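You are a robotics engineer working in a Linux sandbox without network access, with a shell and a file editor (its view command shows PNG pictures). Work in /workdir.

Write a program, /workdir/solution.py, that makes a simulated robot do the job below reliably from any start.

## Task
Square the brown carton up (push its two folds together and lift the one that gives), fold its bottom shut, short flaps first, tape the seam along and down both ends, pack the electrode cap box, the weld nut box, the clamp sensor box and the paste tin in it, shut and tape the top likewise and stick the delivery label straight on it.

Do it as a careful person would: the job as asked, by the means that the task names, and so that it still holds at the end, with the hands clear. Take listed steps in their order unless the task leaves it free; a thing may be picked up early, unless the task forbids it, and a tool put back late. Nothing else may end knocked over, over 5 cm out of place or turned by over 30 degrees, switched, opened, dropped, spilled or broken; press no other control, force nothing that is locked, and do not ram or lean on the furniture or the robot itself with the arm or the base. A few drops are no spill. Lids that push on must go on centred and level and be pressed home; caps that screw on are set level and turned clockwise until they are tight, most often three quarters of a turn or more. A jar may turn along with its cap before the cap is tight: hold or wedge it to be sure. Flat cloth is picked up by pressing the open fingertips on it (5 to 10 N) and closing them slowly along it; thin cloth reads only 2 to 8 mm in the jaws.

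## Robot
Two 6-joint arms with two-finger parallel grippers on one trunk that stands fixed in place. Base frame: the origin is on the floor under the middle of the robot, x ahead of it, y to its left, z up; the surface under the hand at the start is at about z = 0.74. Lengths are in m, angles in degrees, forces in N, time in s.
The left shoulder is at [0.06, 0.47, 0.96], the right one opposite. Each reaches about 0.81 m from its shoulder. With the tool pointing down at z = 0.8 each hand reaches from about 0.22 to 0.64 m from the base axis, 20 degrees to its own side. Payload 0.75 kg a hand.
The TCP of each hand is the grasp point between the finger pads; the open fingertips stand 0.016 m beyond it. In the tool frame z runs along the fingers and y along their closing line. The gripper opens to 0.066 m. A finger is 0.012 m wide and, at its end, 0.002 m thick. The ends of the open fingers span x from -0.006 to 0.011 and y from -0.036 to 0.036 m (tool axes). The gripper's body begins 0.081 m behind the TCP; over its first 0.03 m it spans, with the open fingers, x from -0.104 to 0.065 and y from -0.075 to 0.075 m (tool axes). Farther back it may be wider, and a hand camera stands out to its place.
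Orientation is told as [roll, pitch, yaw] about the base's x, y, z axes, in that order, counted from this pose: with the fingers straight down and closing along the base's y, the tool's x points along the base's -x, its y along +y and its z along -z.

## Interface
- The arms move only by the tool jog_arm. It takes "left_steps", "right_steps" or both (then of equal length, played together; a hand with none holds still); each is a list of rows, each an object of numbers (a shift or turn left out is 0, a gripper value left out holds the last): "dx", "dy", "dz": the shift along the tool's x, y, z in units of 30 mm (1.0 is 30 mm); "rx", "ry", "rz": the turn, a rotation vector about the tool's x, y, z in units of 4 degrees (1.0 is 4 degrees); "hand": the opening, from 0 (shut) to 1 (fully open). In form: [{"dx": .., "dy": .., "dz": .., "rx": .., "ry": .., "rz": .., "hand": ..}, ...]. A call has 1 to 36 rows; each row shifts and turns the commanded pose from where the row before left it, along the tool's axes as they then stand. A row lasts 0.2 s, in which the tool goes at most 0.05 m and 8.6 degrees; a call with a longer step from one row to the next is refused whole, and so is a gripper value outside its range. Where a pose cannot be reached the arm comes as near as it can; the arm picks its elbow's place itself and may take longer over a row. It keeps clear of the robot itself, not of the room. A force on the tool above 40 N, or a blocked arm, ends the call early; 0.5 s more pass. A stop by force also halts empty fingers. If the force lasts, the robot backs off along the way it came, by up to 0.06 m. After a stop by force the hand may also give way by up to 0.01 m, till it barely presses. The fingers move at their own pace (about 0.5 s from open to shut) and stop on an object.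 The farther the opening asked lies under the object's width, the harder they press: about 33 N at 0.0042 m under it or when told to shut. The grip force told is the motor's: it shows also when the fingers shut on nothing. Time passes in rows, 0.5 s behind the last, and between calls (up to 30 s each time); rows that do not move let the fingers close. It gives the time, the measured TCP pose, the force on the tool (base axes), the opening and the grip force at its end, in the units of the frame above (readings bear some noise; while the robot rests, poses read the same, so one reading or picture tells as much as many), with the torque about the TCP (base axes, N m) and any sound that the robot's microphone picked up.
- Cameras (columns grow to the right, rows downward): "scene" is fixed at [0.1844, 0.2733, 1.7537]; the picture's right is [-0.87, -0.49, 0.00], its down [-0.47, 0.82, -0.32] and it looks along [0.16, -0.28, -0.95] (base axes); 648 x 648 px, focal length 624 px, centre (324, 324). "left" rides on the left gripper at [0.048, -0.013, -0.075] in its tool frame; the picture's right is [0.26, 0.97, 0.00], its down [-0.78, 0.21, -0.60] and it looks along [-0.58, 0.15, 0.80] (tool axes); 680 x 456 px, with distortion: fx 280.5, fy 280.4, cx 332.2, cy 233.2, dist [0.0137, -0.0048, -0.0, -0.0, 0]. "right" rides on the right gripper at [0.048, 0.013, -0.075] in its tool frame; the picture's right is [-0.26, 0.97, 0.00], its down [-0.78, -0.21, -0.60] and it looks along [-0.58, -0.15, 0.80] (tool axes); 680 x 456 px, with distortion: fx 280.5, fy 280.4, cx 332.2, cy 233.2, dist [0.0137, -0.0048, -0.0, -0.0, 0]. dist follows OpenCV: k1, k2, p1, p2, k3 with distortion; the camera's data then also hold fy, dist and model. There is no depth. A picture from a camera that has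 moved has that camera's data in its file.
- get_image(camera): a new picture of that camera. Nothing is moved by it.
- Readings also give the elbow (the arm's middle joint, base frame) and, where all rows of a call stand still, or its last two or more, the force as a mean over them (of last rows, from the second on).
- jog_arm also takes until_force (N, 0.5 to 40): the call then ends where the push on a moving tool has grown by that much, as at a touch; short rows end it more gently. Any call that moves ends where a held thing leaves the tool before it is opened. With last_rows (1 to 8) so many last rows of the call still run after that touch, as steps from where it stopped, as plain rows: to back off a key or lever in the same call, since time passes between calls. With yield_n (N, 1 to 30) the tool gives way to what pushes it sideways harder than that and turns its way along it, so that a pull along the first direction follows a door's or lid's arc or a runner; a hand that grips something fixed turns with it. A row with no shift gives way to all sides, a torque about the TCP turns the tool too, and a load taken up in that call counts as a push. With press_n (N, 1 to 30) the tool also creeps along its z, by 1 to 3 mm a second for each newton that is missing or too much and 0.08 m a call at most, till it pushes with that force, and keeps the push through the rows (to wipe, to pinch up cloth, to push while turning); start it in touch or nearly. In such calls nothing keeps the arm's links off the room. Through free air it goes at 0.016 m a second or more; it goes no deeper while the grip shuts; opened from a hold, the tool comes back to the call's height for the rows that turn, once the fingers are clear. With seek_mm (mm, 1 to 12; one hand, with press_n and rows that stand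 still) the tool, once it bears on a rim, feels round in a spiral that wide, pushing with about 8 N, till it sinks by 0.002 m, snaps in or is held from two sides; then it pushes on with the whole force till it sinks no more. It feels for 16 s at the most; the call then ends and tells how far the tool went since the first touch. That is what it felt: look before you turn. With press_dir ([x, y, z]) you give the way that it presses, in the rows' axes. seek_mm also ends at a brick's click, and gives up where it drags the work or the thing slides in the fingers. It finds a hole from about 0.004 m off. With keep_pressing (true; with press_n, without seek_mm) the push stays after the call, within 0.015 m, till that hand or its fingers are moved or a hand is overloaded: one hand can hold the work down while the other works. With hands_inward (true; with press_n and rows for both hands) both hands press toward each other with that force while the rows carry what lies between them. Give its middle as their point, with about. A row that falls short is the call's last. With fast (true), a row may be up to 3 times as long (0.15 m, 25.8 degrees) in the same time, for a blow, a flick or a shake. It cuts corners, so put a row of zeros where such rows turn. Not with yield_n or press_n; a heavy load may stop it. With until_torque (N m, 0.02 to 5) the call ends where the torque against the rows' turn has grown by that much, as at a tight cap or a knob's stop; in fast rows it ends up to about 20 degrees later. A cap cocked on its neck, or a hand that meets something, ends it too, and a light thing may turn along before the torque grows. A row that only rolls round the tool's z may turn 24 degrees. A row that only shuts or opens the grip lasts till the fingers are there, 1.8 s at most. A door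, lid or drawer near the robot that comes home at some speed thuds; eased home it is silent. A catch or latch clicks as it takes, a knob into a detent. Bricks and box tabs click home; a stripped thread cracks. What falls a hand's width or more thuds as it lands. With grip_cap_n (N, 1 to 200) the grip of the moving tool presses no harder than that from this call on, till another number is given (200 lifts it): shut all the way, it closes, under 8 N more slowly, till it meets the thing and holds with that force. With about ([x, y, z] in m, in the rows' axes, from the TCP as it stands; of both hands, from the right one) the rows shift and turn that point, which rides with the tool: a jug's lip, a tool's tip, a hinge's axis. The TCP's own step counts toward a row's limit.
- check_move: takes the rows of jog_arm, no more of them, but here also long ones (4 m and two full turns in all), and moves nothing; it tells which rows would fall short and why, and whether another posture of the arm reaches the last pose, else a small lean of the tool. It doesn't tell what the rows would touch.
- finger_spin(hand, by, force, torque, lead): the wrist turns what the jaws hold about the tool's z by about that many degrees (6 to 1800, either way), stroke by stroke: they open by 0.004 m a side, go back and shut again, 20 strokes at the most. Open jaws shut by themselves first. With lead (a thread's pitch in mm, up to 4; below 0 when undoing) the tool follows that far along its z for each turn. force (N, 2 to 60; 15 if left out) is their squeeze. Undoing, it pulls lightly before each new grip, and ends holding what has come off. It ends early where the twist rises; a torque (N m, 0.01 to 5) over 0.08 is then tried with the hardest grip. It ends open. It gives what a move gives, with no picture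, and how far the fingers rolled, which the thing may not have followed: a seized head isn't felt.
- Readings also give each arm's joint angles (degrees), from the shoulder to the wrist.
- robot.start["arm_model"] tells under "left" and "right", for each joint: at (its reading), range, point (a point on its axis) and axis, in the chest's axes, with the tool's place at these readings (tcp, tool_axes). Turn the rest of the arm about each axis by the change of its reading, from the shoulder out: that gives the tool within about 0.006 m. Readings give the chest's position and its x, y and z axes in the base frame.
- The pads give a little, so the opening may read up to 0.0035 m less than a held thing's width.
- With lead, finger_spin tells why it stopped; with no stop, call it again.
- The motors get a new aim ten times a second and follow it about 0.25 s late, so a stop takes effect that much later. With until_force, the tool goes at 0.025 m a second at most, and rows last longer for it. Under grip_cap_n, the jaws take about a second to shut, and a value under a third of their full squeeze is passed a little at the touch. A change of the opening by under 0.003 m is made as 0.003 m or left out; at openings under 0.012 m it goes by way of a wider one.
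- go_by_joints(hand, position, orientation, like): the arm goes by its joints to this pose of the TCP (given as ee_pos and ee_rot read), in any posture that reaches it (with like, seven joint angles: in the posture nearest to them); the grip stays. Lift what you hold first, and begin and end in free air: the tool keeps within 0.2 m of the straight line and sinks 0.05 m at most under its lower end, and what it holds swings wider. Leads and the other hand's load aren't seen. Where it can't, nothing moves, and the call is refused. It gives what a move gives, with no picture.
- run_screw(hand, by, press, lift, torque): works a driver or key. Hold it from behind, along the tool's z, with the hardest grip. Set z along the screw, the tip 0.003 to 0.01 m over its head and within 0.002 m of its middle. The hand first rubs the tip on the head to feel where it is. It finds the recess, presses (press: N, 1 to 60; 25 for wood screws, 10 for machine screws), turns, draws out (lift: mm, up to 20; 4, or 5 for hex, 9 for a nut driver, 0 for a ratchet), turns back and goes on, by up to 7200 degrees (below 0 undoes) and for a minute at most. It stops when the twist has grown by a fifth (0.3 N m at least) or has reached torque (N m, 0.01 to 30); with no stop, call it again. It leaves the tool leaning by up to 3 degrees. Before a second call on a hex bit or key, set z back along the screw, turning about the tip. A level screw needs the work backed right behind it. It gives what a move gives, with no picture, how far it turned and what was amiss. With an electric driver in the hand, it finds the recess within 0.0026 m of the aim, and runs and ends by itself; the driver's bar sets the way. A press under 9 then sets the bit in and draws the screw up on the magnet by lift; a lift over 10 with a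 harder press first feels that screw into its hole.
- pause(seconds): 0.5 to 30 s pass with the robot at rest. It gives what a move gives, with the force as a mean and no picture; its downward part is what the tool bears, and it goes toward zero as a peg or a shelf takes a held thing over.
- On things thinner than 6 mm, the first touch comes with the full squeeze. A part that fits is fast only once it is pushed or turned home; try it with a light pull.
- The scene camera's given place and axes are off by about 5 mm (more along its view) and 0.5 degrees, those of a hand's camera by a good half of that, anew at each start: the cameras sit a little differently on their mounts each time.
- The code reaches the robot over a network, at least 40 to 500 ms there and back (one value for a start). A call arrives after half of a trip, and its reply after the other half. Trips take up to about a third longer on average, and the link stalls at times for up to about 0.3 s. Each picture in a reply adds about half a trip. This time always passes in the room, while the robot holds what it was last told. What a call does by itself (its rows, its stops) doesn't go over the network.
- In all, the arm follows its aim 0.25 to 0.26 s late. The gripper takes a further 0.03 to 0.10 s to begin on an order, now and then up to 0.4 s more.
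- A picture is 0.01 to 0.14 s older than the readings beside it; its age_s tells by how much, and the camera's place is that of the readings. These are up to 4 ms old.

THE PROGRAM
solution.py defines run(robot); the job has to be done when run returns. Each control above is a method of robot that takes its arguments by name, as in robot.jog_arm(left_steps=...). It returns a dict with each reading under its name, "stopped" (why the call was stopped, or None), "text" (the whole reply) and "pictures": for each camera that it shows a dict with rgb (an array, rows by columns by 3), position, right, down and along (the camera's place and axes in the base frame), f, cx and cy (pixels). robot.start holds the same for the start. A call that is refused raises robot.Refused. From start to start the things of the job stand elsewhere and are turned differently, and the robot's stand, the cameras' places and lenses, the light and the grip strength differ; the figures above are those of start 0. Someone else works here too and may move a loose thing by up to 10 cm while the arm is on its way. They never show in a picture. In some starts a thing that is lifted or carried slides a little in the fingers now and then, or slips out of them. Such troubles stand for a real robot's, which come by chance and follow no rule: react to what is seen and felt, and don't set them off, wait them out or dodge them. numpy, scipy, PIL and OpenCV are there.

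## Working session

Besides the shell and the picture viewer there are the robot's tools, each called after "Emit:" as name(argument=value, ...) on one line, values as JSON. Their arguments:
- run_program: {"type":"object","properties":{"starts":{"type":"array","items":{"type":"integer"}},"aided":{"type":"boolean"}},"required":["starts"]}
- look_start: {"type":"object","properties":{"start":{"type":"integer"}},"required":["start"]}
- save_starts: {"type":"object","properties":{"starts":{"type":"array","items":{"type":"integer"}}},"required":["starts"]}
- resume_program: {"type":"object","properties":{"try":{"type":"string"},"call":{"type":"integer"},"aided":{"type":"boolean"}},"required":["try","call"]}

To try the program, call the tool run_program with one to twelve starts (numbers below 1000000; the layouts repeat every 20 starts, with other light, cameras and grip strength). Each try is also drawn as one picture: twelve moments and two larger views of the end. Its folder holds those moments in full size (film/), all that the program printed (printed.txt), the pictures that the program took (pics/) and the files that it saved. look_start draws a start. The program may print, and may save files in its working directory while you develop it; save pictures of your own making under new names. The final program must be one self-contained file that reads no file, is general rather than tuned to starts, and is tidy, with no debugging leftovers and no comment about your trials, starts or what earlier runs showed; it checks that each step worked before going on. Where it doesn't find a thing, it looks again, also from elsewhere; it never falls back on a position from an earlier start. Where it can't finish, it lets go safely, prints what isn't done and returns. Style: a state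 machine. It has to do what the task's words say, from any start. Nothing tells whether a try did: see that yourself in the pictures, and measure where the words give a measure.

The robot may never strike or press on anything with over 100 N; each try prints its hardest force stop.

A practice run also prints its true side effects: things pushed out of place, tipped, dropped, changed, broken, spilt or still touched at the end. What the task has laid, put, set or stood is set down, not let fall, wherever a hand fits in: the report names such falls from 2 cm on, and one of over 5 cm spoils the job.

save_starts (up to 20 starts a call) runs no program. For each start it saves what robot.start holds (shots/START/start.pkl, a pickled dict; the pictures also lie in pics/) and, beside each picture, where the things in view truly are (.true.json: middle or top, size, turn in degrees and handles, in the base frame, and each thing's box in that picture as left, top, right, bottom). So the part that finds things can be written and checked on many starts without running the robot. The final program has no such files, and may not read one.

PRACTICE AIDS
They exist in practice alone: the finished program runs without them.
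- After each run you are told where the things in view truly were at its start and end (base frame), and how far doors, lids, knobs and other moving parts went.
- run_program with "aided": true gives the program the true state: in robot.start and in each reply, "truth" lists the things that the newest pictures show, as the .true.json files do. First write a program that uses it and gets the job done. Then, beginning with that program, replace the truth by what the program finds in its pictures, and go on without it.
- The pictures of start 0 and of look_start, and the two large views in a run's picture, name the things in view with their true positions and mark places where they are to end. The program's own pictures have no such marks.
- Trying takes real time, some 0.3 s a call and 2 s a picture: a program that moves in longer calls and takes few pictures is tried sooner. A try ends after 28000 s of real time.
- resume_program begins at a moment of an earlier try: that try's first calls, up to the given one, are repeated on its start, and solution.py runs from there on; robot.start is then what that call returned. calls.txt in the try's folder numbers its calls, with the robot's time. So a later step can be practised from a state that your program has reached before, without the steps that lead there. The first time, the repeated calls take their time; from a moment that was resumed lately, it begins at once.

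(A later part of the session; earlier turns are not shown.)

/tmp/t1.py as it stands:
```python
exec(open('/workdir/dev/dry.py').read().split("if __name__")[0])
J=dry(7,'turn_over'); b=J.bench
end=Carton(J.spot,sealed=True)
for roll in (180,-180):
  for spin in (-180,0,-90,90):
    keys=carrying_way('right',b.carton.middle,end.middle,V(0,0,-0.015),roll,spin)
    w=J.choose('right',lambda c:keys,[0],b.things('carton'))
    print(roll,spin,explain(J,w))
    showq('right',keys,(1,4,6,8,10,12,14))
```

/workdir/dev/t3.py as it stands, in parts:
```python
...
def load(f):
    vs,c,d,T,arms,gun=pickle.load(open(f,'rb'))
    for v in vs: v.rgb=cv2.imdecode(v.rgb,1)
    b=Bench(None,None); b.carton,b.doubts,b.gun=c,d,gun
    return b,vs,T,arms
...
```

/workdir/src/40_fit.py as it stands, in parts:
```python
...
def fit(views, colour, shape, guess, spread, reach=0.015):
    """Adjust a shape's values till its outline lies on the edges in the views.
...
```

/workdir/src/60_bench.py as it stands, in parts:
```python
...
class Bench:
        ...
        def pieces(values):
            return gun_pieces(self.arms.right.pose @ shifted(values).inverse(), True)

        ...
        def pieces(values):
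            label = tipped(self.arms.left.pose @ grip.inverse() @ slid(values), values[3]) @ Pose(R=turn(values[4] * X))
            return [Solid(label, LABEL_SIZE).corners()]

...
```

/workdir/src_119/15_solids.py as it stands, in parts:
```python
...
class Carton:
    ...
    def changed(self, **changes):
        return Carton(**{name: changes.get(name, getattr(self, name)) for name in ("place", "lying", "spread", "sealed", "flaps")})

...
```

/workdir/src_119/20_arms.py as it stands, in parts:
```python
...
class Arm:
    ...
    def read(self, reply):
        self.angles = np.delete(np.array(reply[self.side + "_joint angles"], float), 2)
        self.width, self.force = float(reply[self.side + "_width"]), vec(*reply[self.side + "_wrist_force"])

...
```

```bash
cd /workdir; sed -n 118,215p runs/125_start41/log.txt | cut -c1-260
```

```text
#403 t960 cpu89 pic120 == fetch_gun
   #406 t965 gun ok (345,-659,-2.0) on its side [[[0.344, -0.664, 0.769]], -1.0, 0]
   #406 enter r 1.0 (P[50,0,5][0,0,180],0)
   #410 t975 gun ok (345,-662,-0.5) on its side [[[0.344, -0.664, 0.769]], -1.0, 0]
#413 t984 cpu90 pic124 == seat_gun
   #413 enter r 1.0 (-0.2,0.1)
   #419 t1000 grip ok [-3,1,0] [-0.5 34.3 -2. ]
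   #424 t1005 grip ok [-5,0,2] [-0.2 16.   0.9]
   #427 t1007 grip ok [-2,0,2] [-0.1  6.6  0.7]
   #430 t1008 grip ok [-1,0,2] [-0.2  2.9  0.5]
#431 t1011 cpu91 pic132 == tape
   #431 enter r 0.3 (-50,0)
   #435 t1016 carton NO (371,-200,12.1) sp92 [91,89,92,90] | (375,-201,11.9) z792 sp87.9 b[90,90,90,90] t[90,90,90,90]
   FAILED #435 the flaps are no longer held shut ['tape']
tape: the flaps are no longer held shut
#435 t1016 cpu92 pic135 == recover
   #439 enter r 1.0 (P[50,0,5][0,0,180],0)
#445 t1047 cpu93 pic135 == check_tape
   #450 t1052 carton ok (370,-201,12.1) sp92 [95,89,93,90] | (375,-201,11.9) z792 sp87.9 b[90,90,90,90] t[53,89,53,89]
{'seam': [[0.03, 0.57, 0.45], [0.02, 0.04, 0.63], [0.03, 0.03, 0.25], [0.39, 0.31, 1.37], [0.26, 1.36, 1.26], [0.04, 0.65, 0.08], [0.02, 0.7, 0.04], [0.01, 0.48, 0.15]], 'left end': [[0, 0.01, 0], [0, 0.02, 0]], 'right end': [[0, 0, 0.02], [0, 0, 0.02]]}
hold_shut: there is no tape on the left end
#455 t1057 cpu93 pic141 == recover
#455 t1057 cpu93 pic141 == hold_shut
   #455 enter l 1.0 42
   #458 t1060 carton ok (373,-224,16.5) sp92 [97,89,90,90] | (378,-225,16.0) z792 sp87.9 b[90,90,90,90] t[53,89,63,89]
   #458 enter l 1.0 42
   #461 t1062 carton ok (377,-247,19.8) sp92 [99,89,87,90] | (381,-247,19.6) z792 sp87.9 b[90,90,90,90] t[53,89,63,89]
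   #461 enter l 1.0 42
   #464 t1064 carton ok (382,-262,21.8) sp92 [101,89,83,90] | (386,-262,21.5) z792 sp87.9 b[90,90,90,90] t[54,89,61,89]
   #464 enter l 1.0 50
   #467 t1066 carton ok (382,-261,21.9) sp92 [104,89,86,90] | (386,-262,21.5) z792 sp87.9 b[90,90,90,90] t[56,89,61,89]
#468 t1069 cpu94 pic149 == fetch_gun
   #471 t1073 gun ok (342,-657,-2.7) on its side [[[0.341, -0.661, 0.769]], -1.0, 0]
   #471 enter r 1.0 (P[50,0,5][0,0,180],0)
   #474 t1077 gun ok (342,-659,-0.9) on its side [[[0.341, -0.661, 0.769]], -1.0, 0]
#477 t1086 cpu96 pic153 == seat_gun
   #477 enter r 1.0 (-0.2,0.1)
   #482 t1101 grip ok [-6,0,3] [-0.2 32.5  0.8]
   #487 t1104 grip ok [-4,0,0] [-0.5 10.4  0.5]
   #490 t1106 grip ok [-4,-1,1] [-0.4  9.9  0.4]
   #493 t1108 grip ok [-4,-1,0] [-0.4  3.1  0.4]
#494 t1110 cpu97 pic161 == tape
   #494 enter r 0.1 (-50,0)
   #498 t1116 carton NO (382,-261,21.9) sp92 [104,89,86,90] | (386,-262,21.5) z792 sp87.9 b[90,90,90,90] t[90,90,90,90]
   FAILED #498 the flaps are no longer held shut ['tape']
tape: the flaps are no longer held shut
#498 t1116 cpu99 pic164 == recover
   #502 enter r 1.0 (P[50,0,5][0,0,180],0)
#508 t1146 cpu99 pic164 == check_tape
   #513 t1151 carton ok (381,-261,22.1) sp92 [109,88,83,90] | (386,-262,21.5) z792 sp87.9 b[90,90,90,90] t[53,89,53,89]
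{'seam': [[0.04, 0.33, 0.48], [0.04, 0.05, 0.42], [0.05, 0.05, 0.22], [0.81, 0.36, 1.34], [0.25, 1.35, 1.17], [0.06, 0.84, 0.09], [0.03, 0.52, 0.02], [0.02, 0.47, 0.14]], 'left end': [[0, 0.02, 0], [0, 0.02, 0]], 'right end': [[0, 0, 0.04], [0, 0, 0.02]]}
hold_shut: there is no tape on the left end
#518 t1156 cpu99 pic170 == recover
#518 t1156 cpu99 pic170 == hold_shut
   #518 enter l 0.9 (70,-25) r 1.0 (0,0)
   #526 t1174 carton ok (382,-261,22.4) sp91 [109,88,84,90] | (386,-262,21.5) z792 sp87.9 b[90,90,90,90] t[53,89,53,89]
   STOP #527 t1179 stopped in row 16 (left hand): the force on the tool passed its limit at 40 N (the readings are from after the stop); the commanded pose is now the measured one F [-8,12,1] [-10,2,2]
   FAILED #527 stopped in row 16 (left hand): the force on the tool passed its limit at 40 N (the readings are from after the stop); the commanded pose is now the measured one ['hold_shut', 'keep_at_spot', 'carry', 'follow', 'follow', 'play', 'jog', 'check']
hold_shut: stopped in row 16 (left hand): the force on the tool passed its limit at 40 N (the readings are from after the stop); the commanded pose is now the measured one
#527 t1179 cpu100 pic173 == recover
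#532 t1187 cpu100 pic173 == hold_shut
   #532 enter l 1.0 42
   #537 t1193 carton ok (374,-245,19.0) sp92 [109,88,82,90] | (378,-246,18.4) z792 sp87.9 b[90,90,90,90] t[53,89,53,89]
   #537 enter l 1.0 42
   #540 t1196 carton ok (374,-270,25.1) sp92 [110,88,76,90] | (378,-270,24.9) z792 sp87.9 b[90,90,90,90] t[53,89,56,89]
   #540 enter l 1.0 50
   #544 t1199 carton ok (361,-294,35.2) sp92 [112,88,68,90] | (365,-294,35.1) z792 sp87.8 b[90,90,90,90] t[53,89,60,89]
   #544 enter l -0.1 50
   FAILED #544 the left hand cannot get at its work ['hold_shut', 'approach_carton', 'approach', 'enter', 'enter']
hold_shut: the left hand cannot get at its work
#544 t1199 cpu101 pic179 == recover
#547 t1205 cpu101 pic179 == hold_shut
   #547 enter l 0.8 (40,-25) r 1.0 (0,0)
   #553 t1211 carton ok (357,-289,34.6) sp92 [115,87,55,90] | (362,-290,34.0) z792 sp87.8 b[90,90,90,90] t[53,89,42,89]
   STOP #554 t1219 stopped in row 31 (right hand): the force on the tool passed its limit at 42 N (the readings are from after the stop); the commanded pose is now the measured one F [-2,3,1] [-1,0,0]
   FAILED #554 stopped in row 31 (right hand): the force on the tool passed its limit at 42 N (the readings are from after the stop); the commanded pose is now the measured one ['hold_shut', 'keep_at_spot', 'carry', 'follow', 'follow', 'play', 'jog', 'check']
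hold_shut: stopped in row 31 (right hand): the force on the tool passed its limit at 42 N (the readings are from after the stop); the commanded pose is now the measured one
#554 t1219 cpu102 pic182 == recover
#558 t1225 cpu102 pic182 == hold_shut
   #558 enter l 1.0 42
   #562 t1230 carton NO (375,-195,16.0) sp92 [112,88,68,90] | (378,-187,14.0) z792 sp87.9 b[90,90,90,90] t[33,88,24,88]
   #565 t1233 carton ok (364,-159,12.1) sp92 [118,88,50,88] | (370,-160,11.6) z792 sp87.9 b[90,90,90,90] t[42,89,39,89]
   #565 enter l 1.0 42
   FAILED #568 there is no room where the left hand is to go ['hold_shut', 'approach_carton', 'approach', 'enter', 'enter', 'with_room', 'move', 'travel']
hold_shut: there is no room where the left hand is to go
#568 t1248 cpu103 pic186 == give_up
#568 t1248 cpu103 pic186 == recover
#568 t1248 cpu103 pic186 == tidy
   #571 t1254 gun ok (344,-658,-2.1) on its side [[[0.342, -0.662, 0.769]], -1.0, 0]
   #574 t1256 gun ok (343,-658,-2.1) on its side [[[0.342, -0.662, 0.769]], -1.0, 0]
   #574 enter r 1.0 (P[50,0,5][0,0,180],0)
   #577 t1260 gun ok (343,-661,-0.4) on its side [[[0.342, -0.662, 0.769]], -1.0, 0]
   #580 enter r 0.6 (P[50,0,5][0,0,180],5)
   #587 t1282 gun ok (361,-613,-4.6) on its side [[[0.358, -0.618, 0.769]], -3.0, 0]
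#587 t1282 cpu106 pic194 == free_hands
#587 t1282 cpu106 pic194 == withdraw
not done: shut and tape the top, stick the label on straight
end #588 t1290 cpu106
```

```bash
cd /workdir; sed -n 125,185p runs/125_start59/log.txt | cut -c1-230; echo; sed -n 50,85p runs/125_start58/log.txt | cut -c1-330
```

```text
#434 t1015 cpu42 pic125 == fetch_gun
   #437 t1021 gun ok (347,-660,-1.7) on its side [[[0.345, -0.662, 0.769]], -1.0, 0]
   #437 enter r 1.0 (P[50,0,5][0,0,180],0)
   #441 t1031 gun ok (347,-662,-0.9) on its side [[[0.345, -0.662, 0.769]], -1.0, 0]
#444 t1040 cpu42 pic129 == seat_gun
   #444 enter r 1.0 (-0.2,0.1)
   #449 t1054 grip ok [-8,0,5] [-0.1 48.4  0.3]
   #454 t1058 grip ok [-7,1,1] [ 0.2 14.8  0.7]
   #457 t1060 grip ok [-5,0,0] [0.2 5.9 0.2]
   #459 t1060 grip ok [-5,0,1] [0.4 5.6 0.1]
#460 t1063 cpu43 pic137 == tape
   #460 enter r 0.3 (-50,0)
   #464 t1068 carton NO (388,-205,13.1) sp92 [93,90,94,90] | (390,-205,13.0) z792 sp87.8 b[90,90,90,90] t[90,90,90,90]
   FAILED #464 the flaps are no longer held shut ['tape']
tape: the flaps are no longer held shut
#464 t1068 cpu44 pic140 == recover
   #468 enter r 1.0 (P[50,0,5][0,0,180],0)
#474 t1098 cpu45 pic140 == check_tape
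   #479 t1103 carton ok (387,-205,12.8) sp92 [96,90,96,90] | (390,-205,13.1) z792 sp87.8 b[90,90,90,90] t[53,89,53,89]
{'seam': [[0.03, 0.49, 0.5], [0.05, 0.04, 0.5], [0.04, 0.05, 0.2], [0.45, 0.37, 1.31], [0.27, 1.3, 1.3], [0.06, 0.47, 0.11], [0.02, 0.57, 0.05], [0.03, 0.39, 0.18]], 'left end': [[0.02, 0.02, 0], [0.04, 0.01, 0]], 'right end': [[0
hold_shut: there is no tape on the left end
#484 t1109 cpu45 pic146 == recover
#484 t1109 cpu45 pic146 == hold_shut
   #484 enter l 0.9 (70,-25) r 1.0 (0,0)
   #492 t1127 carton ok (388,-204,13.4) sp92 [96,90,97,90] | (390,-205,13.1) z792 sp87.8 b[90,90,90,90] t[53,89,53,89]
   STOP #493 t1132 stopped in row 16 (left hand): the force on the tool passed its limit at 40 N (the readings are from after the stop); the commanded pose is now the measured one F [-11,16,4] [11,0,-5]
   FAILED #493 stopped in row 16 (left hand): the force on the tool passed its limit at 40 N (the readings are from after the stop); the commanded pose is now the measured one ['hold_shut', 'keep_at_spot', 'carry', 'follow', 'foll
hold_shut: stopped in row 16 (left hand): the force on the tool passed its limit at 40 N (the readings are from after the stop); the commanded pose is now the measured one
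#493 t1132 cpu46 pic149 == recover
#497 t1138 cpu46 pic149 == hold_shut
   #497 enter l 1.0 42
   #502 t1145 carton NO (390,-195,19.0) sp92 [96,90,96,90] | (369,-172,22.6) z792 sp87.8 b[90,90,90,90] t[53,89,51,89]
   #505 t1148 carton NO (390,-195,19.0) sp92 [96,90,96,90] | (369,-172,22.6) z792 sp87.8 b[90,90,90,90] t[53,89,51,89]
   #508 t1155 carton ok (366,-173,22.9) sp92 [100,90,95,90] | (369,-172,22.6) z792 sp87.8 b[90,90,90,90] t[53,89,51,89]
   #508 enter l 1.0 42
   #512 t1163 carton ok (356,-169,25.8) sp93 [101,90,98,90] | (360,-169,25.5) z792 sp87.8 b[90,90,90,90] t[53,89,56,89]
#513 t1167 cpu47 pic157 == fetch_gun
   #517 t1172 gun ok (344,-659,-1.3) on its side [[[0.342, -0.661, 0.769]], -1.0, 0]
   #517 enter r 1.0 (P[50,0,5][0,0,180],0)
   #521 t1183 gun ok (345,-661,-0.9) on its side [[[0.342, -0.661, 0.769]], -1.0, 0]
#524 t1191 cpu47 pic161 == seat_gun
   #524 enter r 1.0 (-0.2,0.1)
   #529 t1206 grip ok [-7,-1,5] [-0.1 48.   0.3]
   #534 t1210 grip ok [-6,0,2] [-0.1 13.4  0.1]
   #537 t1212 grip ok [-5,0,1] [-1.1  6.8  0. ]
   #540 t1214 grip ok [-4,-1,1] [-0.7  4.4  0.1]
#541 t1216 cpu49 pic169 == tape
   #541 enter r 0.1 (-50,0)
   #545 t1222 carton ok (339,-167,30.9) sp93 [103,90,100,90] | (344,-166,30.4) z792 sp87.9 b[90,90,90,90] t[76,90,84,89]
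   #545 t1222 grip ok [-3,-1,1] [-0.2  4.8  0.3]
   #545 enter r 0.1 (-50,0)
   NOTE #547 t1235 heard: rip, snap, rip, rip, snap, rip
   NOTE #548 t1238 heard: rip, rip
   FAILED #549 the tape gun has caught on the carton ['tape', 'roll']
tape: the tape gun has caught on the carton
#549 t1245 cpu52 pic172 == recover
   NOTE #553 t1251 heard: snap
   #553 enter r 1.0 (P[50,0,5][0,0,180],0)
#560 t1279 cpu52 pic172 == fetch_gun
   #563 t1282 gun ok (354,-659,-2.6) on its side [[[0.352, -0.66, 0.769]], -1.0, 0]
   #563 enter r 1.0 (P[50,0,5][0,0,180],0)

   #159 enter r 1.0 (P[50,0,5][0,0,180],0)
   #162 t412 gun ok (338,-668,0.6) on its side [[[0.334, -0.671, 0.769]], 1.0, 0]
#165 t420 cpu26 pic54 == seat_gun
   #165 enter r 1.0 (-0.2,0.1)
   #171 t435 grip ok [1,-1,0] [-0.   4.   0.9]
#171 t435 cpu27 pic56 == tape
   #171 enter r 0.9 (-50,0)
   #175 t440 carton ok (367,-199,16.3) sp85 [92,89,98,90] | (372,-204,15.5) z876 sp87.9 b[90,90,90,90] t[-3,0,3,0]
   #175 t440 grip ok [2,0,-5] [1.4 1.7 0.4]
   #175 enter r 0.9 (-50,0)
   NOTE #177 t452 heard: rip
   NOTE #179 t463 heard: snap
   #180 enter l 1.0 (0.066,-30,74)
   NOTE #183 t479 heard: rip
   NOTE #184 t486 heard: rip
   NOTE #185 t492 heard: snap
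#186 t494 cpu28 pic59 == return_gun
   #186 enter r 1.0 (P[50,0,5][0,0,180],0)
#193 t523 cpu28 pic59 == check_tape
   #198 t529 carton ok (392,-215,24.6) sp92 [89,90,94,81] | (392,-215,24.0) z876 sp91.9 b[53,89,53,89] t[0,0,3,0]
{'seam': [[0.01, 0.25, 0.51], [0.01, 0.08, 0.44], [0.01, 0.11, 0.11], [0.01, 0.92, 1.19], [0.02, 1.01, 1.0], [0.03, 0.16, 0.09], [0.06, 0.54, 0.05], [0.31, 0.33, 0.31]], 'left end': [[0.04, 0.04, 0], [0.43, 0.45, 0]], 'right end': [[0, 0, 0.01], [0, 0, 0.02]]}
hold_shut: there is no tape on the seam
#203 t534 cpu29 pic65 == recover
#203 t534 cpu29 pic65 == hold_shut
   #203 enter l 0.9 (70,-25) r 1.0 (0,0)
   #211 t553 carton ok (392,-213,25.0) sp93 [84,90,95,81] | (392,-215,24.0) z876 sp91.9 b[53,89,53,89]
   #219 t571 carton ok (372,-194,8.7) sp94 [62,90,101,81] | (372,-195,8.7) z876 sp91.9 b[53,89,53,89]
   #219 enter l 1.0 42
   FAILED #221 there is no room where the left hand is to go ['hold_shut', 'approach_carton', 'approach', 'enter', 'enter', 'with_room', 'move', 'travel']
hold_shut: there is no room where the left hand is to go
#221 t584 cpu30 pic71 == recover
#221 t584 cpu30 pic71 == hold_shut
   #221 enter l 1.0 42
   FAILED #221 there is no room where the left hand is to go ['hold_shut', 'approach_carton', 'approach', 'enter', 'enter', 'with_room', 'move', 'travel']
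hold_shut: there is no room where the left hand is to go
#221 t584 cpu30 pic71 == recover
```

```bash
cd /workdir; cat src/60_bench.py src/40_fit.py
```

```text
# ---------------------------------------------------------------- what lies on the bench

class Bench:
    """What the cameras have shown of the things on the table."""

    def __init__(self, robot, arms):
        self.robot, self.arms = robot, arms
        self.errors, self.tones = {}, {}
        self.carton = self.gun = self.label = None
        self.gun_rest, self.gun_upset = "on its side", False
        self.items = packing_list()
        self.fixtures, self.feeder, self.doubts, self.edges = [BACK_WALL], [], [], None

    def picture(self, camera):
        picture = self.robot.get_image(camera=camera)["pictures"][camera]
        view = View(camera, picture, self.arms[camera].angles if camera in SIDES else None)
        if self.errors:
            view.correct(self.errors[camera])
            view.table = self.tones[camera]
        return view

    def pictures(self, *cameras):
        return [self.picture(camera) for camera in ("scene", *cameras)]

    def calibrate(self, views):
        """Find the errors of the arms and cameras from overlapping views. Gives the landmarks seen."""
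        places, sightings = landmarks(views)
        if len(places) < 100:
            raise Failed("the pictures have too little in common")
        errors, places, agreeing = adjust(views, places, sightings)
        self.errors = dict(zip(CAMERAS, errors))
        for camera in CAMERAS:
            own = [view for view in views if view.camera == camera]
            self.tones[camera] = table_tone(own)
            for view in own:
                view.table = self.tones[camera]
        for side in SIDES:
            self.arms[side].recalibrate(self.errors[side][:6], self.errors[side][6:9])
        return places[~np.isnan(places[:, 0])]

    def things(self, *without):
        """The solids of all that stands on the table."""
        solids = self.fixtures + self.feeder
        if "items" not in without:
            solids += [item.solid() for item in self.items if item.pose and item not in without]
        if self.carton and "carton" not in without:
            solids += self.carton.solids()
        if self.gun and "gun" not in without:
            solids += [part.moved(self.gun) for part in GUN_PARTS]
        if self.label and "label" not in without:
            solids.append(Solid(self.label, LABEL_SIZE))
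        return solids

    def dropped(self, thing, pose):
        """Note that a thing has fallen from a pose, and is to be looked for under it."""
        if isinstance(thing, Item):
            thing.pose, thing.upset = thing.resting(place_of(pose)), True
        else:
            self.gun, self.gun_upset = gun_resting(place_of(pose)), True

    def find_table(self, views):
        """The table's edges, as the least and greatest x and y at which its tone shows."""
        ground = np.moveaxis(np.mgrid[0.1:0.7:0.005, -1.1:0.8:0.005, TABLE:TABLE + 1][..., 0], 0, -1)
        bare = np.zeros(ground.shape[:2], bool)
        for view in views:
            tone = sample(tones(view), np.where(view.depths(ground)[..., None] > 0.05, view.pixels(ground), -9)) - view.table
            bare |= (np.linalg.norm(tone[..., :2], axis=-1) < 0.05) & (tone[..., 2] > -0.6)
        top = ground[bare.mean(1) > 0.2][:, bare.mean(0) > 0.2, :2].reshape(-1, 2)
        if len(top):
            self.edges = top.min(0), top.max(0)
        return len(top) > 0

    def inset(self, points):
        """How far all the points are inside the table's edges."""
        return min((points[:, :2] - self.edges[0]).min(), (self.edges[1] - points[:, :2]).min())

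    def find_leaflet(self, spots):
        """The leaning leaflet, as the plane on which most of the high landmarks lie."""
        spots = spots[(spots[:, 2] > TABLE + 0.09) & (spots[:, 2] < TABLE + 0.28) & (spots[:, 0] > 0.4) & (spots[:, 1] < 0.15)]
        best = (0, None, None)
        for yaw in range(-30, 31, 2):
            R = turn(yaw * Z) @ turn(LEAFLET_LEAN * Y)
            local = (spots - TABLE * Z) @ R
            near = np.abs(local[:, 0] - local[:, :1]) < 0.005
            if len(spots) and near.sum(1).max() > best[0]:
                best = (near.sum(1).max(), R, local[near[near.sum(1).argmax()]])
        count, R, local = best
        if count < 15:
            return False
        depth, (low, high) = np.median(local[:, 0]), np.percentile(local[:, 1], (2, 98))
        slack = max(LEAFLET_WIDTH - (high - low), 0.02) * 0.6
        foot = Pose(TABLE * Z + level((0, 0, 0), heading(R[:, 0]))(depth / cosd(LEAFLET_LEAN) * X), R)
        self.fixtures.append(span((0, 0.2), (low - slack, high + slack), (0, LEAFLET_HEIGHT)).moved(foot))
        return True

    def find_item(self, item, views):
        """An item is known by its white label and the colour round it; only the tin's thin rim calls for a label brighter than the table."""
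        for white in ("white", "shaded white") if item.round else ("shaded white", "white"):
            found = []
            for size in item.sizes():
                shape = partial(item.label, size)
                place = locate(views, white, shape, place_of(item.pose), [0] if item.round else range(0, 180, 10), 0.1, item.colour)
                if place is not None:
                    found.append((agreement(views, white, shape(place)), size, place))
            if found:
                _, item.size, place = max(found, key=lambda option: option[0])
                item.pose = item.resting(place)
                return True
        return False

    def locate_gun(self, views, rest, near):
        return locate(views, GUN_COLOURS[rest], partial(resting_gun_pieces, rest), near, range(0, 360, 8), 0.5, reach=0.012)

    def find_gun(self, views):
        place = self.locate_gun(views, self.gun_rest, place_of(self.gun))
        if place is not None:
            self.gun = gun_resting(place, self.gun_rest)
        return place is not None

    def find_tumbled_gun(self, near, views):
        """The tape gun near a place, resting in whichever way accounts best for its red handle and its roll."""
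        found = []
        for rest, colour in GUN_COLOURS.items():
            place = self.locate_gun(views, rest, near)
            if place is not None:
                handle, *_, roll = pieces = resting_gun_pieces(rest, place)
                if all(max(coverage(view, hue, [part]) for view in views) > 0.0008 for hue, part in (("red", handle), (colour, roll))):
                    found.append((agreement(views, colour, pieces), rest, place))
        if found:
            _, self.gun_rest, place = max(found, key=lambda option: option[0])
            self.gun, self.gun_upset = gun_resting(place, self.gun_rest), False
        return bool(found)

    def find_label(self, views):
        place = locate(views, "white", lambda place: [Solid(label_resting(place), LABEL_SIZE).corners()], place_of(self.label),
                       range(-90, 90, 6), 0.6)
        if place is not None:
            self.label = label_resting(place)
            self.feeder = [FEEDER.moved(self.label)]
        return place is not None

    def find_flat_carton(self, views):
        flat = Carton((0, 0, 0), lying=True, spread=FLAT)
        place = locate(views, "card", lambda place: flat.changed(place=place).pieces(), self.carton and self.carton.place,
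                       range(-60, 61, 4), 0.5, reach=0.012)
        if place is not None:
            self.carton = flat.changed(place=place)
        return place is not None

    def expect(self, carton, *otherwise):
        """Note how the carton should be after a move, and how else it may be till it is seen again."""
        self.carton, self.doubts = carton, list(otherwise)

    def find_carton(self, views):
        """Fit each shape that the carton may have, and keep the one that covers most card and least else."""
        def fitted(carton, place):
            def shaped(values):
                return carton.changed(place=values[:3], spread=values[3], flaps=values[4:])

            doubt = [0.01, 0.01, 4, 0.5 if carton.sealed else 6] + [0.1 if carton.lying else 6] * 4
            values, shares = fit(views, "card", lambda values: shaped(values).pieces(), [*place, carton.spread, *carton.flaps], doubt, 0.02)
            return np.sort(shares)[-2:].mean(), shaped(values)

        def searched(carton):
            yaws = carton.place[2] + np.arange(-40, 41, 5)
            place, _ = search(views[0], "card", lambda place: carton.changed(place=place).pieces(), carton.place, 0.16, yaws, cell=0.004)
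            return carton.place if place is None else place

        guesses = [self.carton] + self.doubts
        found = [fitted(guess, guess.place) for guess in guesses]
        if max(share for share, _ in found) < 0.85:
            found += [fitted(guess, searched(guess)) for guess in guesses]
        share, carton = max(found, key=lambda option: sum(coverage(view, "card", option[1].pieces()) for view in views))
        if share > 0.6:
            self.expect(carton)
        return share > 0.6

    def find_grip(self, views, grip):
        """The right tool's pose in the axes of the gun that it holds, which was `grip`; None if the views do not show it."""
        def shifted(values):
            return grip @ Pose(values[:3], turn(values[3:]))

        def pieces(values):
            return gun_pieces(self.arms.right.pose @ shifted(values).inverse(), True)

        found = [fit(views, "gun", pieces, (0, 0, 0, 0, droop, 0), (0.005, 0.002, 0.003, 1, 5, 1.5), 0.02) for droop in (0, 14, 28, 42)]
        values, shares = max(found, key=lambda option: option[1].sum())
        return shifted(values) if shares.max() > 0.45 else None

    def find_label_grip(self, views, grip):
        """The left tool's pose in the axes of the label that it holds, which was `grip`; None if the views do not show it."""
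        def slid(values):
            return Pose(LABEL_PINCH + (*values[:2], 0), turn(values[2] * Z)) @ Pose(-LABEL_PINCH)

        def pieces(values):
            label = tipped(self.arms.left.pose @ grip.inverse() @ slid(values), values[3]) @ Pose(R=turn(values[4] * X))
            return [Solid(label, LABEL_SIZE).corners()]

        found = [fit(views, "white", pieces, (0, 0, twist, 3, 0), (0.006, 0.006, 8, 8, 3)) for twist in (0, -15, 15, -30, 30)]
        values, shares = max(found, key=lambda option: sum(coverage(view, "white", pieces(option[0])) for view in views))
        print('   label in hand', values, shares)
        return slid(values).inverse() @ grip if shares.max() > 0.6 else None

    def find_stuck_label(self, views, place):
        """The pose of the label that was laid at `place` on the carton, or None."""
        found = locate(views, "white", lambda spot: [Solid(level((*spot[:2], place.p[2]), spot[2]), LABEL_SIZE).corners()],
                       place_of(place), range(0, 180, 6), 0.6)
        return None if found is None else level((*found[:2], place.p[2]), wrap(found[2] - heading(place.R[:, 0]), 180) + heading(place.R[:, 0]))

    def untaped(self, views):
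        """The parts of the seam and the end walls that, in all views which face them, look like the card beside them."""
        def contrast(view, point, normal):
            spots = self.carton.pose(point + np.outer(np.r_[-0.012:0.0121:0.004, -0.06:-0.039:0.005, 0.04:0.061:0.005], X))
            pixels = view.pixels(spots)
            if not view.shows(pixels).all() or unit(view.pose.p - spots[0]) @ self.carton.pose.R @ normal < 0.2:
                return 0
            strip, *flanks = (np.median(part, 0) for part in np.split(sample(tones(view), pixels[None])[0], (7, 12)))
            return min(norm((strip - flank) * (1, 1, 0.4)) for flank in flanks)

        stations = {"seam": [(vec(0, y, HALF_HEIGHT), Z) for y in np.linspace(-0.105, 0.105, 8)],
                    **{side + " end": [(vec(0, -s * HALF_LENGTH, HALF_HEIGHT - depth), -s * Y) for depth in (0.015, 0.035)]
                       for side, s in SIDES.items()}}
        print({part: [[round(contrast(view, *station),2) for view in views] for station in stations[part]] for part in stations})
        return [part for part in stations if any(max(contrast(view, *station) for view in views) < 0.12 for station in stations[part])]


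# ---------------------------------------------------------------- fitting shapes to pictures

TABLE_MIDDLE = vec(0.42, -0.1)
HUES = {"card": vec(0.18, -0.19), "orange": vec(0.42, -0.36), "green": vec(-0.4, -0.16), "blue": vec(-0.35, 0.38),
        "yellow": vec(0.1, -0.55), "red": vec(0.85, 0.05), "tape": vec(0.4, -0.7)}
WHITES = {"white": 1.15, "shaded white": 0.6}


def tones(view):
    """Logarithms of red over green, blue over green and green for each pixel."""
    red, green, blue = cv2.split(np.log(cv2.GaussianBlur(view.rgb.astype(np.float32), (0, 0), 0.7) + 2))
    return np.dstack([red - green, blue - green, green])


def table_tone(views):
    """The tone in which a camera shows the bare table."""
    places = np.mgrid[0.2:0.62:0.015, -0.7:0.55:0.015, TABLE:TABLE + 1].reshape(3, -1).T
    seen = []
    for view in views:
        pixels = view.pixels(places)
        columns, rows = pixels[view.shows(pixels) & (view.depths(places) > 0.05)].round().astype(int).T
        seen.append(tones(view)[rows, columns])
    seen = np.vstack(seen)
    seen = seen[seen[:, 2] > np.percentile(seen[:, 2], 90) - 0.5]
    tone = np.median(seen, 0)
    for radius in (0.12, 0.06, 0.04):
        tone = np.median(seen[np.linalg.norm(seen[:, :2] - tone[:2], axis=1) < radius], 0)
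    return tone


def likeness(view, colour):
    """For each pixel: 1 where it has that colour, -1 where it has not, 0 where a dark part of the robot may hide it."""
    if colour not in view.maps:
        tone = tones(view) - view.table
        chroma, light = tone[..., :2], tone[..., 2]
        dark = (light < -0.6) & (chroma[..., 1] > -0.07) & (np.abs(chroma[..., 0]) < 0.2) | (light < -2.0)
        if colour in WHITES:
            table = np.exp(view.table[2] + vec(view.table[0], 0, view.table[1]))
            level = (view.rgb / table).astype(np.float32)
            like = np.clip(5 * (np.minimum(level[..., 2], 1.15 * level[..., 0]) - WHITES[colour]), -5, 1.5)
        elif colour == "gun":
            pink = np.where(light > -0.7, np.clip((chroma @ vec(1, 0.8) - 0.125) / 0.03, -1, 1), -1)
            like = np.max([likeness(view, "red"), likeness(view, "tape"), pink], 0)
            like[(chroma[..., 0] > 0.4) & (chroma[..., 1] < 0.1)] = 1
        else:
            hue = HUES[colour]
            along, across = chroma @ hue / (hue @ hue), np.abs(chroma @ vec(-hue[1], hue[0])) / (hue @ hue)
            least = 0.7 if colour == "orange" else 0.5
            like = np.clip((along - least) / 0.25, -1, np.clip((0.2 + 0.25 * along - across) / 0.06, -1, 1))
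            like[dark | (along > 2.6) & (colour == "card")] = 0
        view.maps[colour] = like.astype(np.float32)
    return view.maps[colour]


def sample(image, pixels):
    pixels = pixels.astype(np.float32)
    return cv2.remap(image, pixels[..., 0], pixels[..., 1], cv2.INTER_LINEAR)


def silhouette(pieces, size):
    """A mask of the convex hulls of some sets of pixels."""
    mask = np.zeros(size[::-1], np.uint8)
    for pixels in pieces:
        cv2.fillConvexPoly(mask, cv2.convexHull(np.round(16 * np.clip(pixels, -1e4, 1e4)).astype(np.int32)), 1, shift=4)
    return mask


def coverage(view, colour, pieces):
    """The area of some convex pieces that shows in a colour, less the area that does not."""
    mask = silhouette([view.pixels(piece) for piece in pieces if view.depths(piece).min() > 0.02], view.size)
    return float((likeness(view, colour) * mask).sum() * (view.depths(np.vstack(pieces)).mean() / view.focal[0]) ** 2)


def search(view, colour, shape, around, radius, yaws, border=None, cell=0.0025):
    """The best match of a level shape within `radius` of a place: (x, y, yaw) and its merit, 1 at the most.

    The shape has `colour` inside, and round it another one or, if given, that of `border`.
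    """
    base = np.vstack(shape(vec(*around[:2], 0)))
    height = base[:, 2].mean()

    def footprint(points):
        rays = points - view.pose.p
        return ((view.pose.p + rays * (height - view.pose.p[2]) / rays[:, 2:])[:, :2] - around[:2]) / cell

    if view.pose.p[2] < base[:, 2].max() + max(0.05, np.ptp(base[:, 2])):
        return None, -np.inf
    half = int(1.1 * np.linalg.norm(footprint(base), axis=1).max()) + 7
    steps = np.arange(-half - int(radius / cell), half + int(radius / cell) + 1) * cell
    ground = np.stack([*np.meshgrid(around[0] + steps, around[1] + steps), np.full((len(steps),) * 2, height)], -1)
    pixels = np.where(view.depths(ground)[..., None] > 0.03, view.pixels(ground), -9)
    within = sample(likeness(view, colour), pixels)
    if colour in WHITES:
        within = np.clip(cv2.morphologyEx(within, cv2.MORPH_CLOSE, np.ones((3, 3))), -1, 1)
    beside = -within if border is None else 2 * np.maximum(sample(likeness(view, border), pixels), 0) - 1
    best = (None, -np.inf)
    for yaw in yaws:
        inside = silhouette([footprint(piece) + half for piece in shape(vec(*around[:2], yaw))], (2 * half + 1,) * 2)
        ring = cv2.dilate(inside, np.ones((9, 9) if border is None else (5, 5))) - inside
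        merits = sum(cv2.matchTemplate(image, (part / (2 * part.sum())).astype(np.float32), cv2.TM_CCORR)
                     for image, part in ((within, inside), (beside, ring)))
        _, merit, _, (column, row) = cv2.minMaxLoc(merits)
        if merit > best[1]:
            best = (vec(*ground[row + half, column + half, :2], yaw), merit)
    return best


def outline(view, pieces):
    """Points on the outline of some convex pieces, as mixtures of their corners, and the outward normals there."""
    first = np.cumsum([0] + [len(piece) for piece in pieces])
    ahead = [i for i, piece in enumerate(pieces) if view.depths(piece).min() > 0.02]
    corners = view.pixels(np.vstack(pieces))
    mixtures, normals = [np.zeros((0, first[-1]))], [np.zeros((0, 2))]
    for i in ahead:
        hull = first[i] + cv2.convexHull(corners[first[i]:first[i + 1]].astype(np.float32), returnPoints=False).ravel()
        for a, b in zip(hull, np.roll(hull, -1)):
            edge = corners[b] - corners[a]
            count = min(int(norm(edge) / 4 + 0.6), 60)
            mixture = np.zeros((count, first[-1]))
            mixture[:, b] = (np.arange(count) + 0.5) / max(count, 1)
            mixture[:, a] = 1 - mixture[:, b]
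            mixtures.append(mixture)
            normals.append(np.tile(vec(edge[1], -edge[0]) / max(norm(edge), 1e-9), (count, 1)))
    mixtures, normals = np.vstack(mixtures), np.vstack(normals)
    pixels = view.pixels(mixtures @ np.vstack(pieces))
    mixtures, normals, pixels = (part[view.shows(pixels, 8)] for part in (mixtures, normals, pixels))
    if len(pixels):
        mask = silhouette([corners[first[i]:first[i + 1]] for i in ahead], view.size)
        free = ~sample(mask, pixels[:, None] + normals[:, None] * vec(2, 4, 6)[:, None]).any(1)
        mixtures, normals = mixtures[free], normals[free]
    return mixtures, normals


def bordered(view, colour, pieces):
    """The share of the outline of some convex pieces that has a colour just outside it."""
    mixtures, normals = outline(view, pieces)
    if len(normals) < 8:
        return 0
    points = mixtures @ np.vstack(pieces)
    steps = np.outer(view.focal[0] / view.depths(points), np.linspace(0, 0.005, 6))
    return np.mean(sample(likeness(view, colour), view.pixels(points)[:, None] + normals[:, None] * steps[..., None]).max(1) > 0)


def edge_offsets(like, pixels, normals, reach):
    """How far along each normal the nearest strong step from 1 to -1 lies, and whether there is one."""
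    steps = np.arange(-np.ceil(reach.max()) - 4, np.ceil(reach.max()) + 4.1, 0.5)
    profiles = sample(like, pixels[:, None] + normals[:, None] * steps[:, None])
    kernel = np.r_[np.ones(5), 0, -np.ones(5)] / 5
    drops = cv2.filter2D(profiles, -1, kernel[None].astype(np.float32))
    peaks = (drops >= np.roll(drops, 1, 1)) & (drops >= np.roll(drops, -1, 1)) & (drops > 1.1)
    peaks &= np.abs(steps) <= reach[:, None]
    best = np.argmax(peaks * (drops + 1 - np.abs(steps) / reach[:, None]), 1)
    near = np.maximum(drops - 0.8 * drops[np.arange(len(best)), best, None], 0) * (np.abs(steps - steps[best, None]) < 2)
    return (near * steps).sum(1) / np.maximum(near.sum(1), 1e-9), peaks.any(1)


def fit(views, colour, shape, guess, spread, reach=0.015):
    """Adjust a shape's values till its outline lies on the edges in the views.

    `shape(values)` gives convex pieces as arrays of corners; `spread` tells how far each value may be off.
    Gives the values and, for each view, the share of the unhidden outline that agrees.
    """
    guess, spread = np.array(guess, float), np.array(spread, float)
    change, shares = np.zeros(len(guess)), np.zeros(len(views))
    for limit in np.geomspace(reach, 0.003, 6):
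        values = guess + spread * change
        pieces = shape(values)
        corners = np.vstack(pieces)
        moved = [np.vstack(shape(values + 0.01 * step)) for step in np.diag(spread)]
        slopes, misses = [np.zeros((0, len(guess)))], [np.zeros(0)]
        for i, view in enumerate(views):
            mixtures, normals = outline(view, pieces)
            shares[i] = 0
            if len(normals) < 8:
                continue
            like = likeness(view, colour)
            pixels = view.pixels(mixtures @ corners)
            scale = view.depths(mixtures @ corners) / view.focal[0]
            offsets, found = edge_offsets(like, pixels, normals, np.maximum(limit / scale, 2))
            sides = sample(like, pixels[:, None] + normals[:, None] * vec(-3, 3)[:, None])
            shares[i] = found.sum() / max(np.sum(found | (np.abs(sides).min(1) > 0.3)), len(found) / 3)
            if shares[i] > 0.4:
                slope = [((view.pixels(mixtures @ shifted) - pixels) * normals).sum(1) for shifted in moved]
                slopes.append((100 * np.array(slope) * scale).T[found])
                misses.append((offsets * scale)[found])
        slopes, misses, step = np.vstack(slopes), np.concatenate(misses), np.zeros(len(guess))
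        for _ in range(6):
            weights = 1 / (0.002 ** 2 + (limit / 4) ** 2) / (1 + ((misses - slopes @ step) / (limit / 3)) ** 2)
            step = np.linalg.solve(slopes.T * weights @ slopes + np.eye(len(guess)), slopes.T * weights @ misses - change)
        change += step
    return guess + spread * change, shares


def agreement(views, colour, pieces):
    """How well the edges in the views bear out the outline of some convex pieces."""
    return np.sum(fit(views, colour, lambda _: pieces, [0], [1], 0.003)[1] ** 4)


def locate(views, colour, shape, known, yaws, least, border=None, reach=0.006):
    """(x, y, yaw) of a level shape, at the place that the views bear out best; None if they do not show it.

    A shape with a `known` place is looked for there first, and then round about it.
    """
    def fitted(guess):
        place, shares = fit(views, colour, shape, guess, (0.01, 0.01, 8), reach)
        if border and not any(bordered(view, border, shape(place)) > 0.25 for view in views):
            shares[:] = 0
        return np.sum(shares[shares > 0.55] ** 4), shares.max(), place

    found = []
    if known is not None:
        support, share, place = fitted(known)
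        if share > 0.93:
            return place
        if share > 0.8:
            found.append((support, place))
    for view in views:
        guess, merit = search(view, colour, shape, *((TABLE_MIDDLE, 0.6) if known is None else (known, 0.22)), yaws, border)
        if merit > least / 2:
            guess, merit = search(view, colour, shape, guess, np.ptp(np.vstack(shape(guess)), axis=0).max() / 2, yaws, border)
        if merit > least:
            support, share, place = fitted(guess)
            if support > 0.13:
                found.append((support, place))
            if support > 0.5 * min(len(views), 4):
                break
    return max(found, key=lambda option: option[0], default=(0, None))[1]
```

```bash
cd /workdir; ls runs/125_start41 | grep -E "carton_4[0-9][0-9]"; cat dev/ov.py; cat dev/t3.py; python dev/ov.py 125_start41/carton_435
```

```text
carton_403.pkl
carton_435.pkl
carton_450.pkl
carton_458.pkl
carton_461.pkl
carton_464.pkl
carton_467.pkl
carton_498.pkl
import sys
exec(open('/workdir/dev/t3.py').read().split("if __name__=='__main__':\n  for")[0])
from PIL import Image
b,vs,T,arms=load('/workdir/runs/'+sys.argv[1]+'.pkl'); b.find_carton(vs); c=b.carton; print(c.place,c.spread,c.flaps)
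ims=[]
for v in vs[1:]:
    im=np.clip(v.rgb.astype(float)*1.6,0,255).astype(np.uint8).copy()
    for so in c.solids():
        C=so.corners()
        for i in range(8):
            for j in range(i):
                if (np.abs(so.pose.inverse()(C[i])-so.pose.inverse()(C[j]))>1e-6).sum()==1:
                    P=np.linspace(C[i],C[j],12); 
                    if v.depths(P).min()>0.02: cv2.polylines(im,[np.round(v.pixels(P)).astype(np.int32)],False,(0,255,0),1)

    tool=arms[v.camera][0]
    for sy in (-1,1): cv2.circle(im,tuple(np.round(v.pixels(tool(np.array([[0.0025,sy*0.034,0.016]])))[0]).astype(int).tolist()),3,(255,0,0),-1)
    ims.append(im)
Image.fromarray(np.hstack(ims)).save('/workdir/v/a.png')
exec(open('/workdir/dev/t1.py').read().split("if __name__")[0])
def load(f):
    vs,c,d,T,arms,gun=pickle.load(open(f,'rb'))
    for v in vs: v.rgb=cv2.imdecode(v.rgb,1)
    b=Bench(None,None); b.carton,b.doubts,b.gun=c,d,gun
    return b,vs,T,arms
if __name__=='__main__':
  for f in sys.argv[1:]:
    b,vs,T,arms=load(f); c=b.carton
    ok=b.find_carton(vs); print(f.split('/')[-2][4:],ok,np.round((b.carton.place-c.place)*(1000,1000,1),1),b.carton.flaps.round())
[ 0.3708 -0.2004 12.1022] 91.99352396241164 [90.872  88.8959 92.4297 90.0439]
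```

View /workdir/v/a.png

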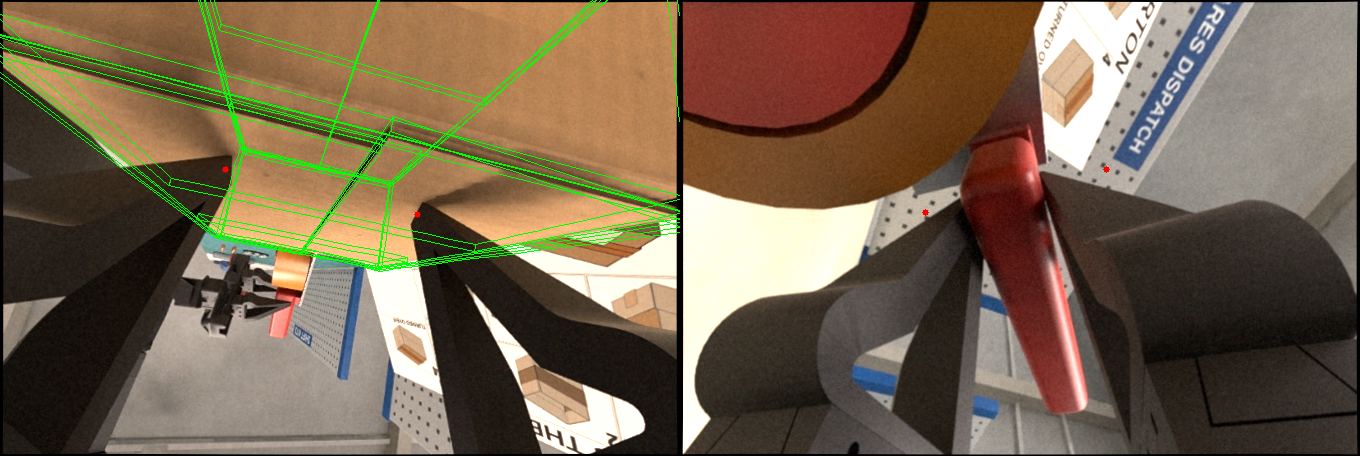

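```bash
cd /workdir; cat > dev/sh.py <<'E'
import sys,glob,re
exec(open('/workdir/dev/t3.py').read().rsplit("if __name__",1)[0])
for log in sorted(glob.glob('/workdir/runs/125_*/log.txt')):
    L=open(log).read().split('\n')
    for i,l in enumerate(L):
        if l.endswith('== tape'):
            for m in L[i+1:i+4]:
                g=re.match(r'\s+#(\d+) t\d+ carton',m)
                if g:
                    f=log.replace('log.txt','carton_%s.pkl'%g.group(1))
                    b,vs,T,arms=load(f); c=b.carton
                    def shaped(values): return c.changed(place=values[:3], spread=values[3], flaps=values[4:])
                    doubt = [0.01, 0.01, 4, 0.5 if c.sealed else 6] + [6] * 4
                    values, shares = fit(vs, "card", lambda values: shaped(values).pieces(), [*c.place, c.spread, *c.flaps], doubt, 0.02)
                    print(log[14:26],shares.round(2),(values[:2]*1000).round(),values[2:].round(1),'from',(c.place*(1000,1000,1)).round(1),m[m.index('|'):][:60])
E
python dev/sh.py
```

```text
125_start40/ [0.96 0.75 0.  ] [ 359. -208.] [13.4 89.4 89.8 90.  90.1 90. ] from [ 358.4 -207.3   13.3] | (354,-204,13.3) z876 sp87.9 b[90,90,90,90] t[-2,0,2,0]
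125_start40/ [0.93 0.7  0.  ] [ 389. -186.] [16.3 93.  88.9 90.  89.1 90. ] from [ 389.3 -186.    16.2] | (384,-183,16.4) z792 sp87.9 b[90,90,90,90] t[90,90,90,90]
125_start41/ [0.95 0.31 0.  ] [ 367. -201.] [15.  88.7 90.  90.4 88.6 90.1] from [ 364.5 -201.3   14.7] | (373,-202,14.3) z876 sp87.8 b[90,90,90,90] t[-3,0,5,1]
125_start41/ [0.99 0.07 0.  ] [ 370. -200.] [12.2 92.2 89.7 87.5 89.5 90. ] from [ 370.8 -200.4   12.1] | (375,-201,11.9) z792 sp87.9 b[90,90,90,90] t[90,90,90,90]
125_start41/ [0.98 0.11 0.  ] [ 381. -260.] [ 22.1  92.5 104.6  87.6  81.4  90.2] from [ 381.8 -260.7   21.9] | (386,-262,21.5) z792 sp87.9 b[90,90,90,90] t[90,90,90,90]
125_start44/ [0.93 0.52 0.  ] [ 361. -203.] [12.3 88.6 87.6 89.1 87.5 89.8] from [ 359.7 -202.4   12.3] | (352,-202,12.4) z876 sp87.9 b[90,90,90,90] t[-2,0,3,0]
125_start44/ [0.96 0.35 0.  ] [ 391. -184.] [14.9 92.4 88.8 89.4 85.  89.5] from [ 390.5 -184.    14.9] | (381,-184,14.8) z792 sp88.0 b[90,90,90,90] t[90,90,90,90]
125_start47/ [0.97 0.67 0.  ] [ 365. -198.] [15.1 87.5 95.6 89.3 96.4 90.1] from [ 364.  -197.5   14.9] | (368,-200,14.6) z876 sp88.3 b[90,90,90,90] t[-1,0,2,0]
125_start47/ [0.98 0.7  0.  ] [ 385. -216.] [16.  91.4 96.9 90.4 97.2 90. ] from [ 385.8 -215.4   15.7] | (388,-216,16.2) z792 sp88.3 b[90,90,90,90] t[90,90,90,90]
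125_start48/ [0.93 0.82 0.  ] [ 354. -201.] [14.5 89.5 91.3 88.8 90.3 88.8] from [ 353.3 -202.7   14.3] | (349,-202,13.8) z876 sp87.8 b[90,90,90,90] t[-1,0,3,0]
125_start48/ [1.   0.85 0.  ] [ 391. -168.] [14.3 92.3 89.5 84.4 89.  83.3] from [ 390.9 -168.5   14.3] | (385,-167,14.4) z792 sp87.8 b[90,90,90,90] t[90,90,90,90]
125_start49/ [0.97 0.87 0.  ] [ 361. -198.] [14.2 87.5 94.6 89.1 97.1 90.1] from [ 360.1 -198.7   13.7] | (367,-202,13.8) z876 sp87.8 b[90,90,90,90] t[-3,0,0,0]
125_start49/ [1.   0.88 0.  ] [ 390. -167.] [14.6 92.9 92.9 87.5 98.3 90. ] from [ 391.3 -168.4   14.4] | (393,-169,14.5) z792 sp87.8 b[90,90,90,90] t[90,90,90,90]
125_start52/ [0.99 0.8  0.  ] [ 353. -203.] [13.9 87.5 89.  85.3 89.8 88.1] from [ 352.9 -202.2   13.6] | (356,-204,13.8) z877 sp88.0 b[90,90,90,90]
125_start52/ [1.   0.51 0.  ] [ 387. -167.] [13.3 92.5 87.1 87.5 88.9 82. ] from [ 387.6 -167.4   13.2] | (390,-167,13.8) z792 sp88.0 b[90,90,90,90] t[90,90,90,90]
125_start54/ [0.98 0.87 0.  ] [ 356. -202.] [13.8 87.7 93.2 88.9 93.4 88.6] from [ 355.7 -202.    13.6] | (359,-200,14.6) z876 sp87.8 b[90,90,90,90] t[-1,0,2,0]
125_start54/ [0.98 0.76 0.  ] [ 381. -199.] [15.8 92.3 91.7 88.8 91.8 87.3] from [ 380.9 -199.4   15.5] | (382,-196,15.9) z792 sp87.8 b[90,90,90,90] t[90,90,90,90]
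125_start56/ [0.98 0.78 0.  ] [ 360. -201.] [10.9 87.3 90.3 90.  90.2 89.9] from [ 360.1 -201.2   10.8] | (359,-206,10.3) z876 sp87.9 b[90,90,90,90] t[-2,0,3,0]
125_start56/ [0.97 0.59 0.  ] [ 386. -182.] [14.4 92.4 89.5 89.8 88.4 90. ] from [ 386.6 -182.2   14.3] | (384,-186,14.0) z792 sp87.9 b[90,90,90,90] t[90,90,90,90]
125_start57/ [0.97 0.84 0.  ] [ 363. -200.] [12.6 87.5 91.  89.7 91.4 90. ] from [ 361.7 -199.6   12.7] | (363,-201,12.6) z876 sp88.4 b[90,90,90,90] t[-3,0,3,0]
125_start57/ [0.97 0.8  0.  ] [ 386. -206.] [14.  91.6 89.6 89.4 89.9 90. ] from [ 386.3 -206.    13.6] | (384,-206,14.3) z792 sp88.5 b[90,90,90,90] t[90,90,90,90]
125_start58/ [0.83 0.75 0.  ] [ 367. -199.] [16.3 84.7 92.  88.8 98.2 90. ] from [ 367.3 -199.1   15.8] | (372,-204,15.5) z876 sp87.9 b[90,90,90,90] t[-3,0,3,0]
125_start59/ [0.97 0.35 0.  ] [ 375. -196.] [14.1 87.9 94.8 83.3 89.  90. ] from [ 374.  -198.5   14.3] | (380,-200,13.5) z876 sp87.7 b[90,90,90,90] t[-4,0,4,0]
125_start59/ [0.96 0.21 0.  ] [ 387. -203.] [13.2 92.3 92.3 88.7 94.1 90. ] from [ 387.6 -205.    13.1] | (390,-205,13.0) z792 sp87.8 b[90,90,90,90] t[90,90,90,90]
125_start59/ [0.91 0.74 0.  ] [ 339. -167.] [ 30.9  92.8 102.6  89.8  99.6  89.9] from [ 355.9 -169.3   25.8] | (344,-166,30.4) z792 sp87.9 b[90,90,90,90] t[76,90,84,89]
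125_start59/ [0.93 0.81 0.  ] [ 337. -167.] [30.7 92.5 90.2 89.6 82.1 90. ] from [ 338.5 -167.    30.9] | (342,-166,30.2) z792 sp88.0 b[90,90,90,90] t[77,90,85,89]
125_start59/ [0.94 0.78 0.  ] [ 337. -167.] [30.5 92.2 90.4 89.9 82.3 90. ] from [ 337.5 -167.2   30.7] | (342,-167,29.9) z792 sp88.1 b[90,90,90,90] t[77,90,85,89]
125_start59/ [0.9  0.79 0.  ] [ 336. -168.] [30.4 92.1 90.9 89.6 82.4 90. ] from [ 336.9 -167.5   30.5] | (341,-167,30.0) z792 sp88.2 b[90,90,90,90] t[78,90,86,89]
125_start59/ [0.91 0.79 0.  ] [ 335. -168.] [30.4 92.  90.8 89.9 82.5 90. ] from [ 336.4 -167.8   30.4] | (340,-167,29.6) z792 sp88.2 b[90,90,90,90] t[78,90,86,89]
```

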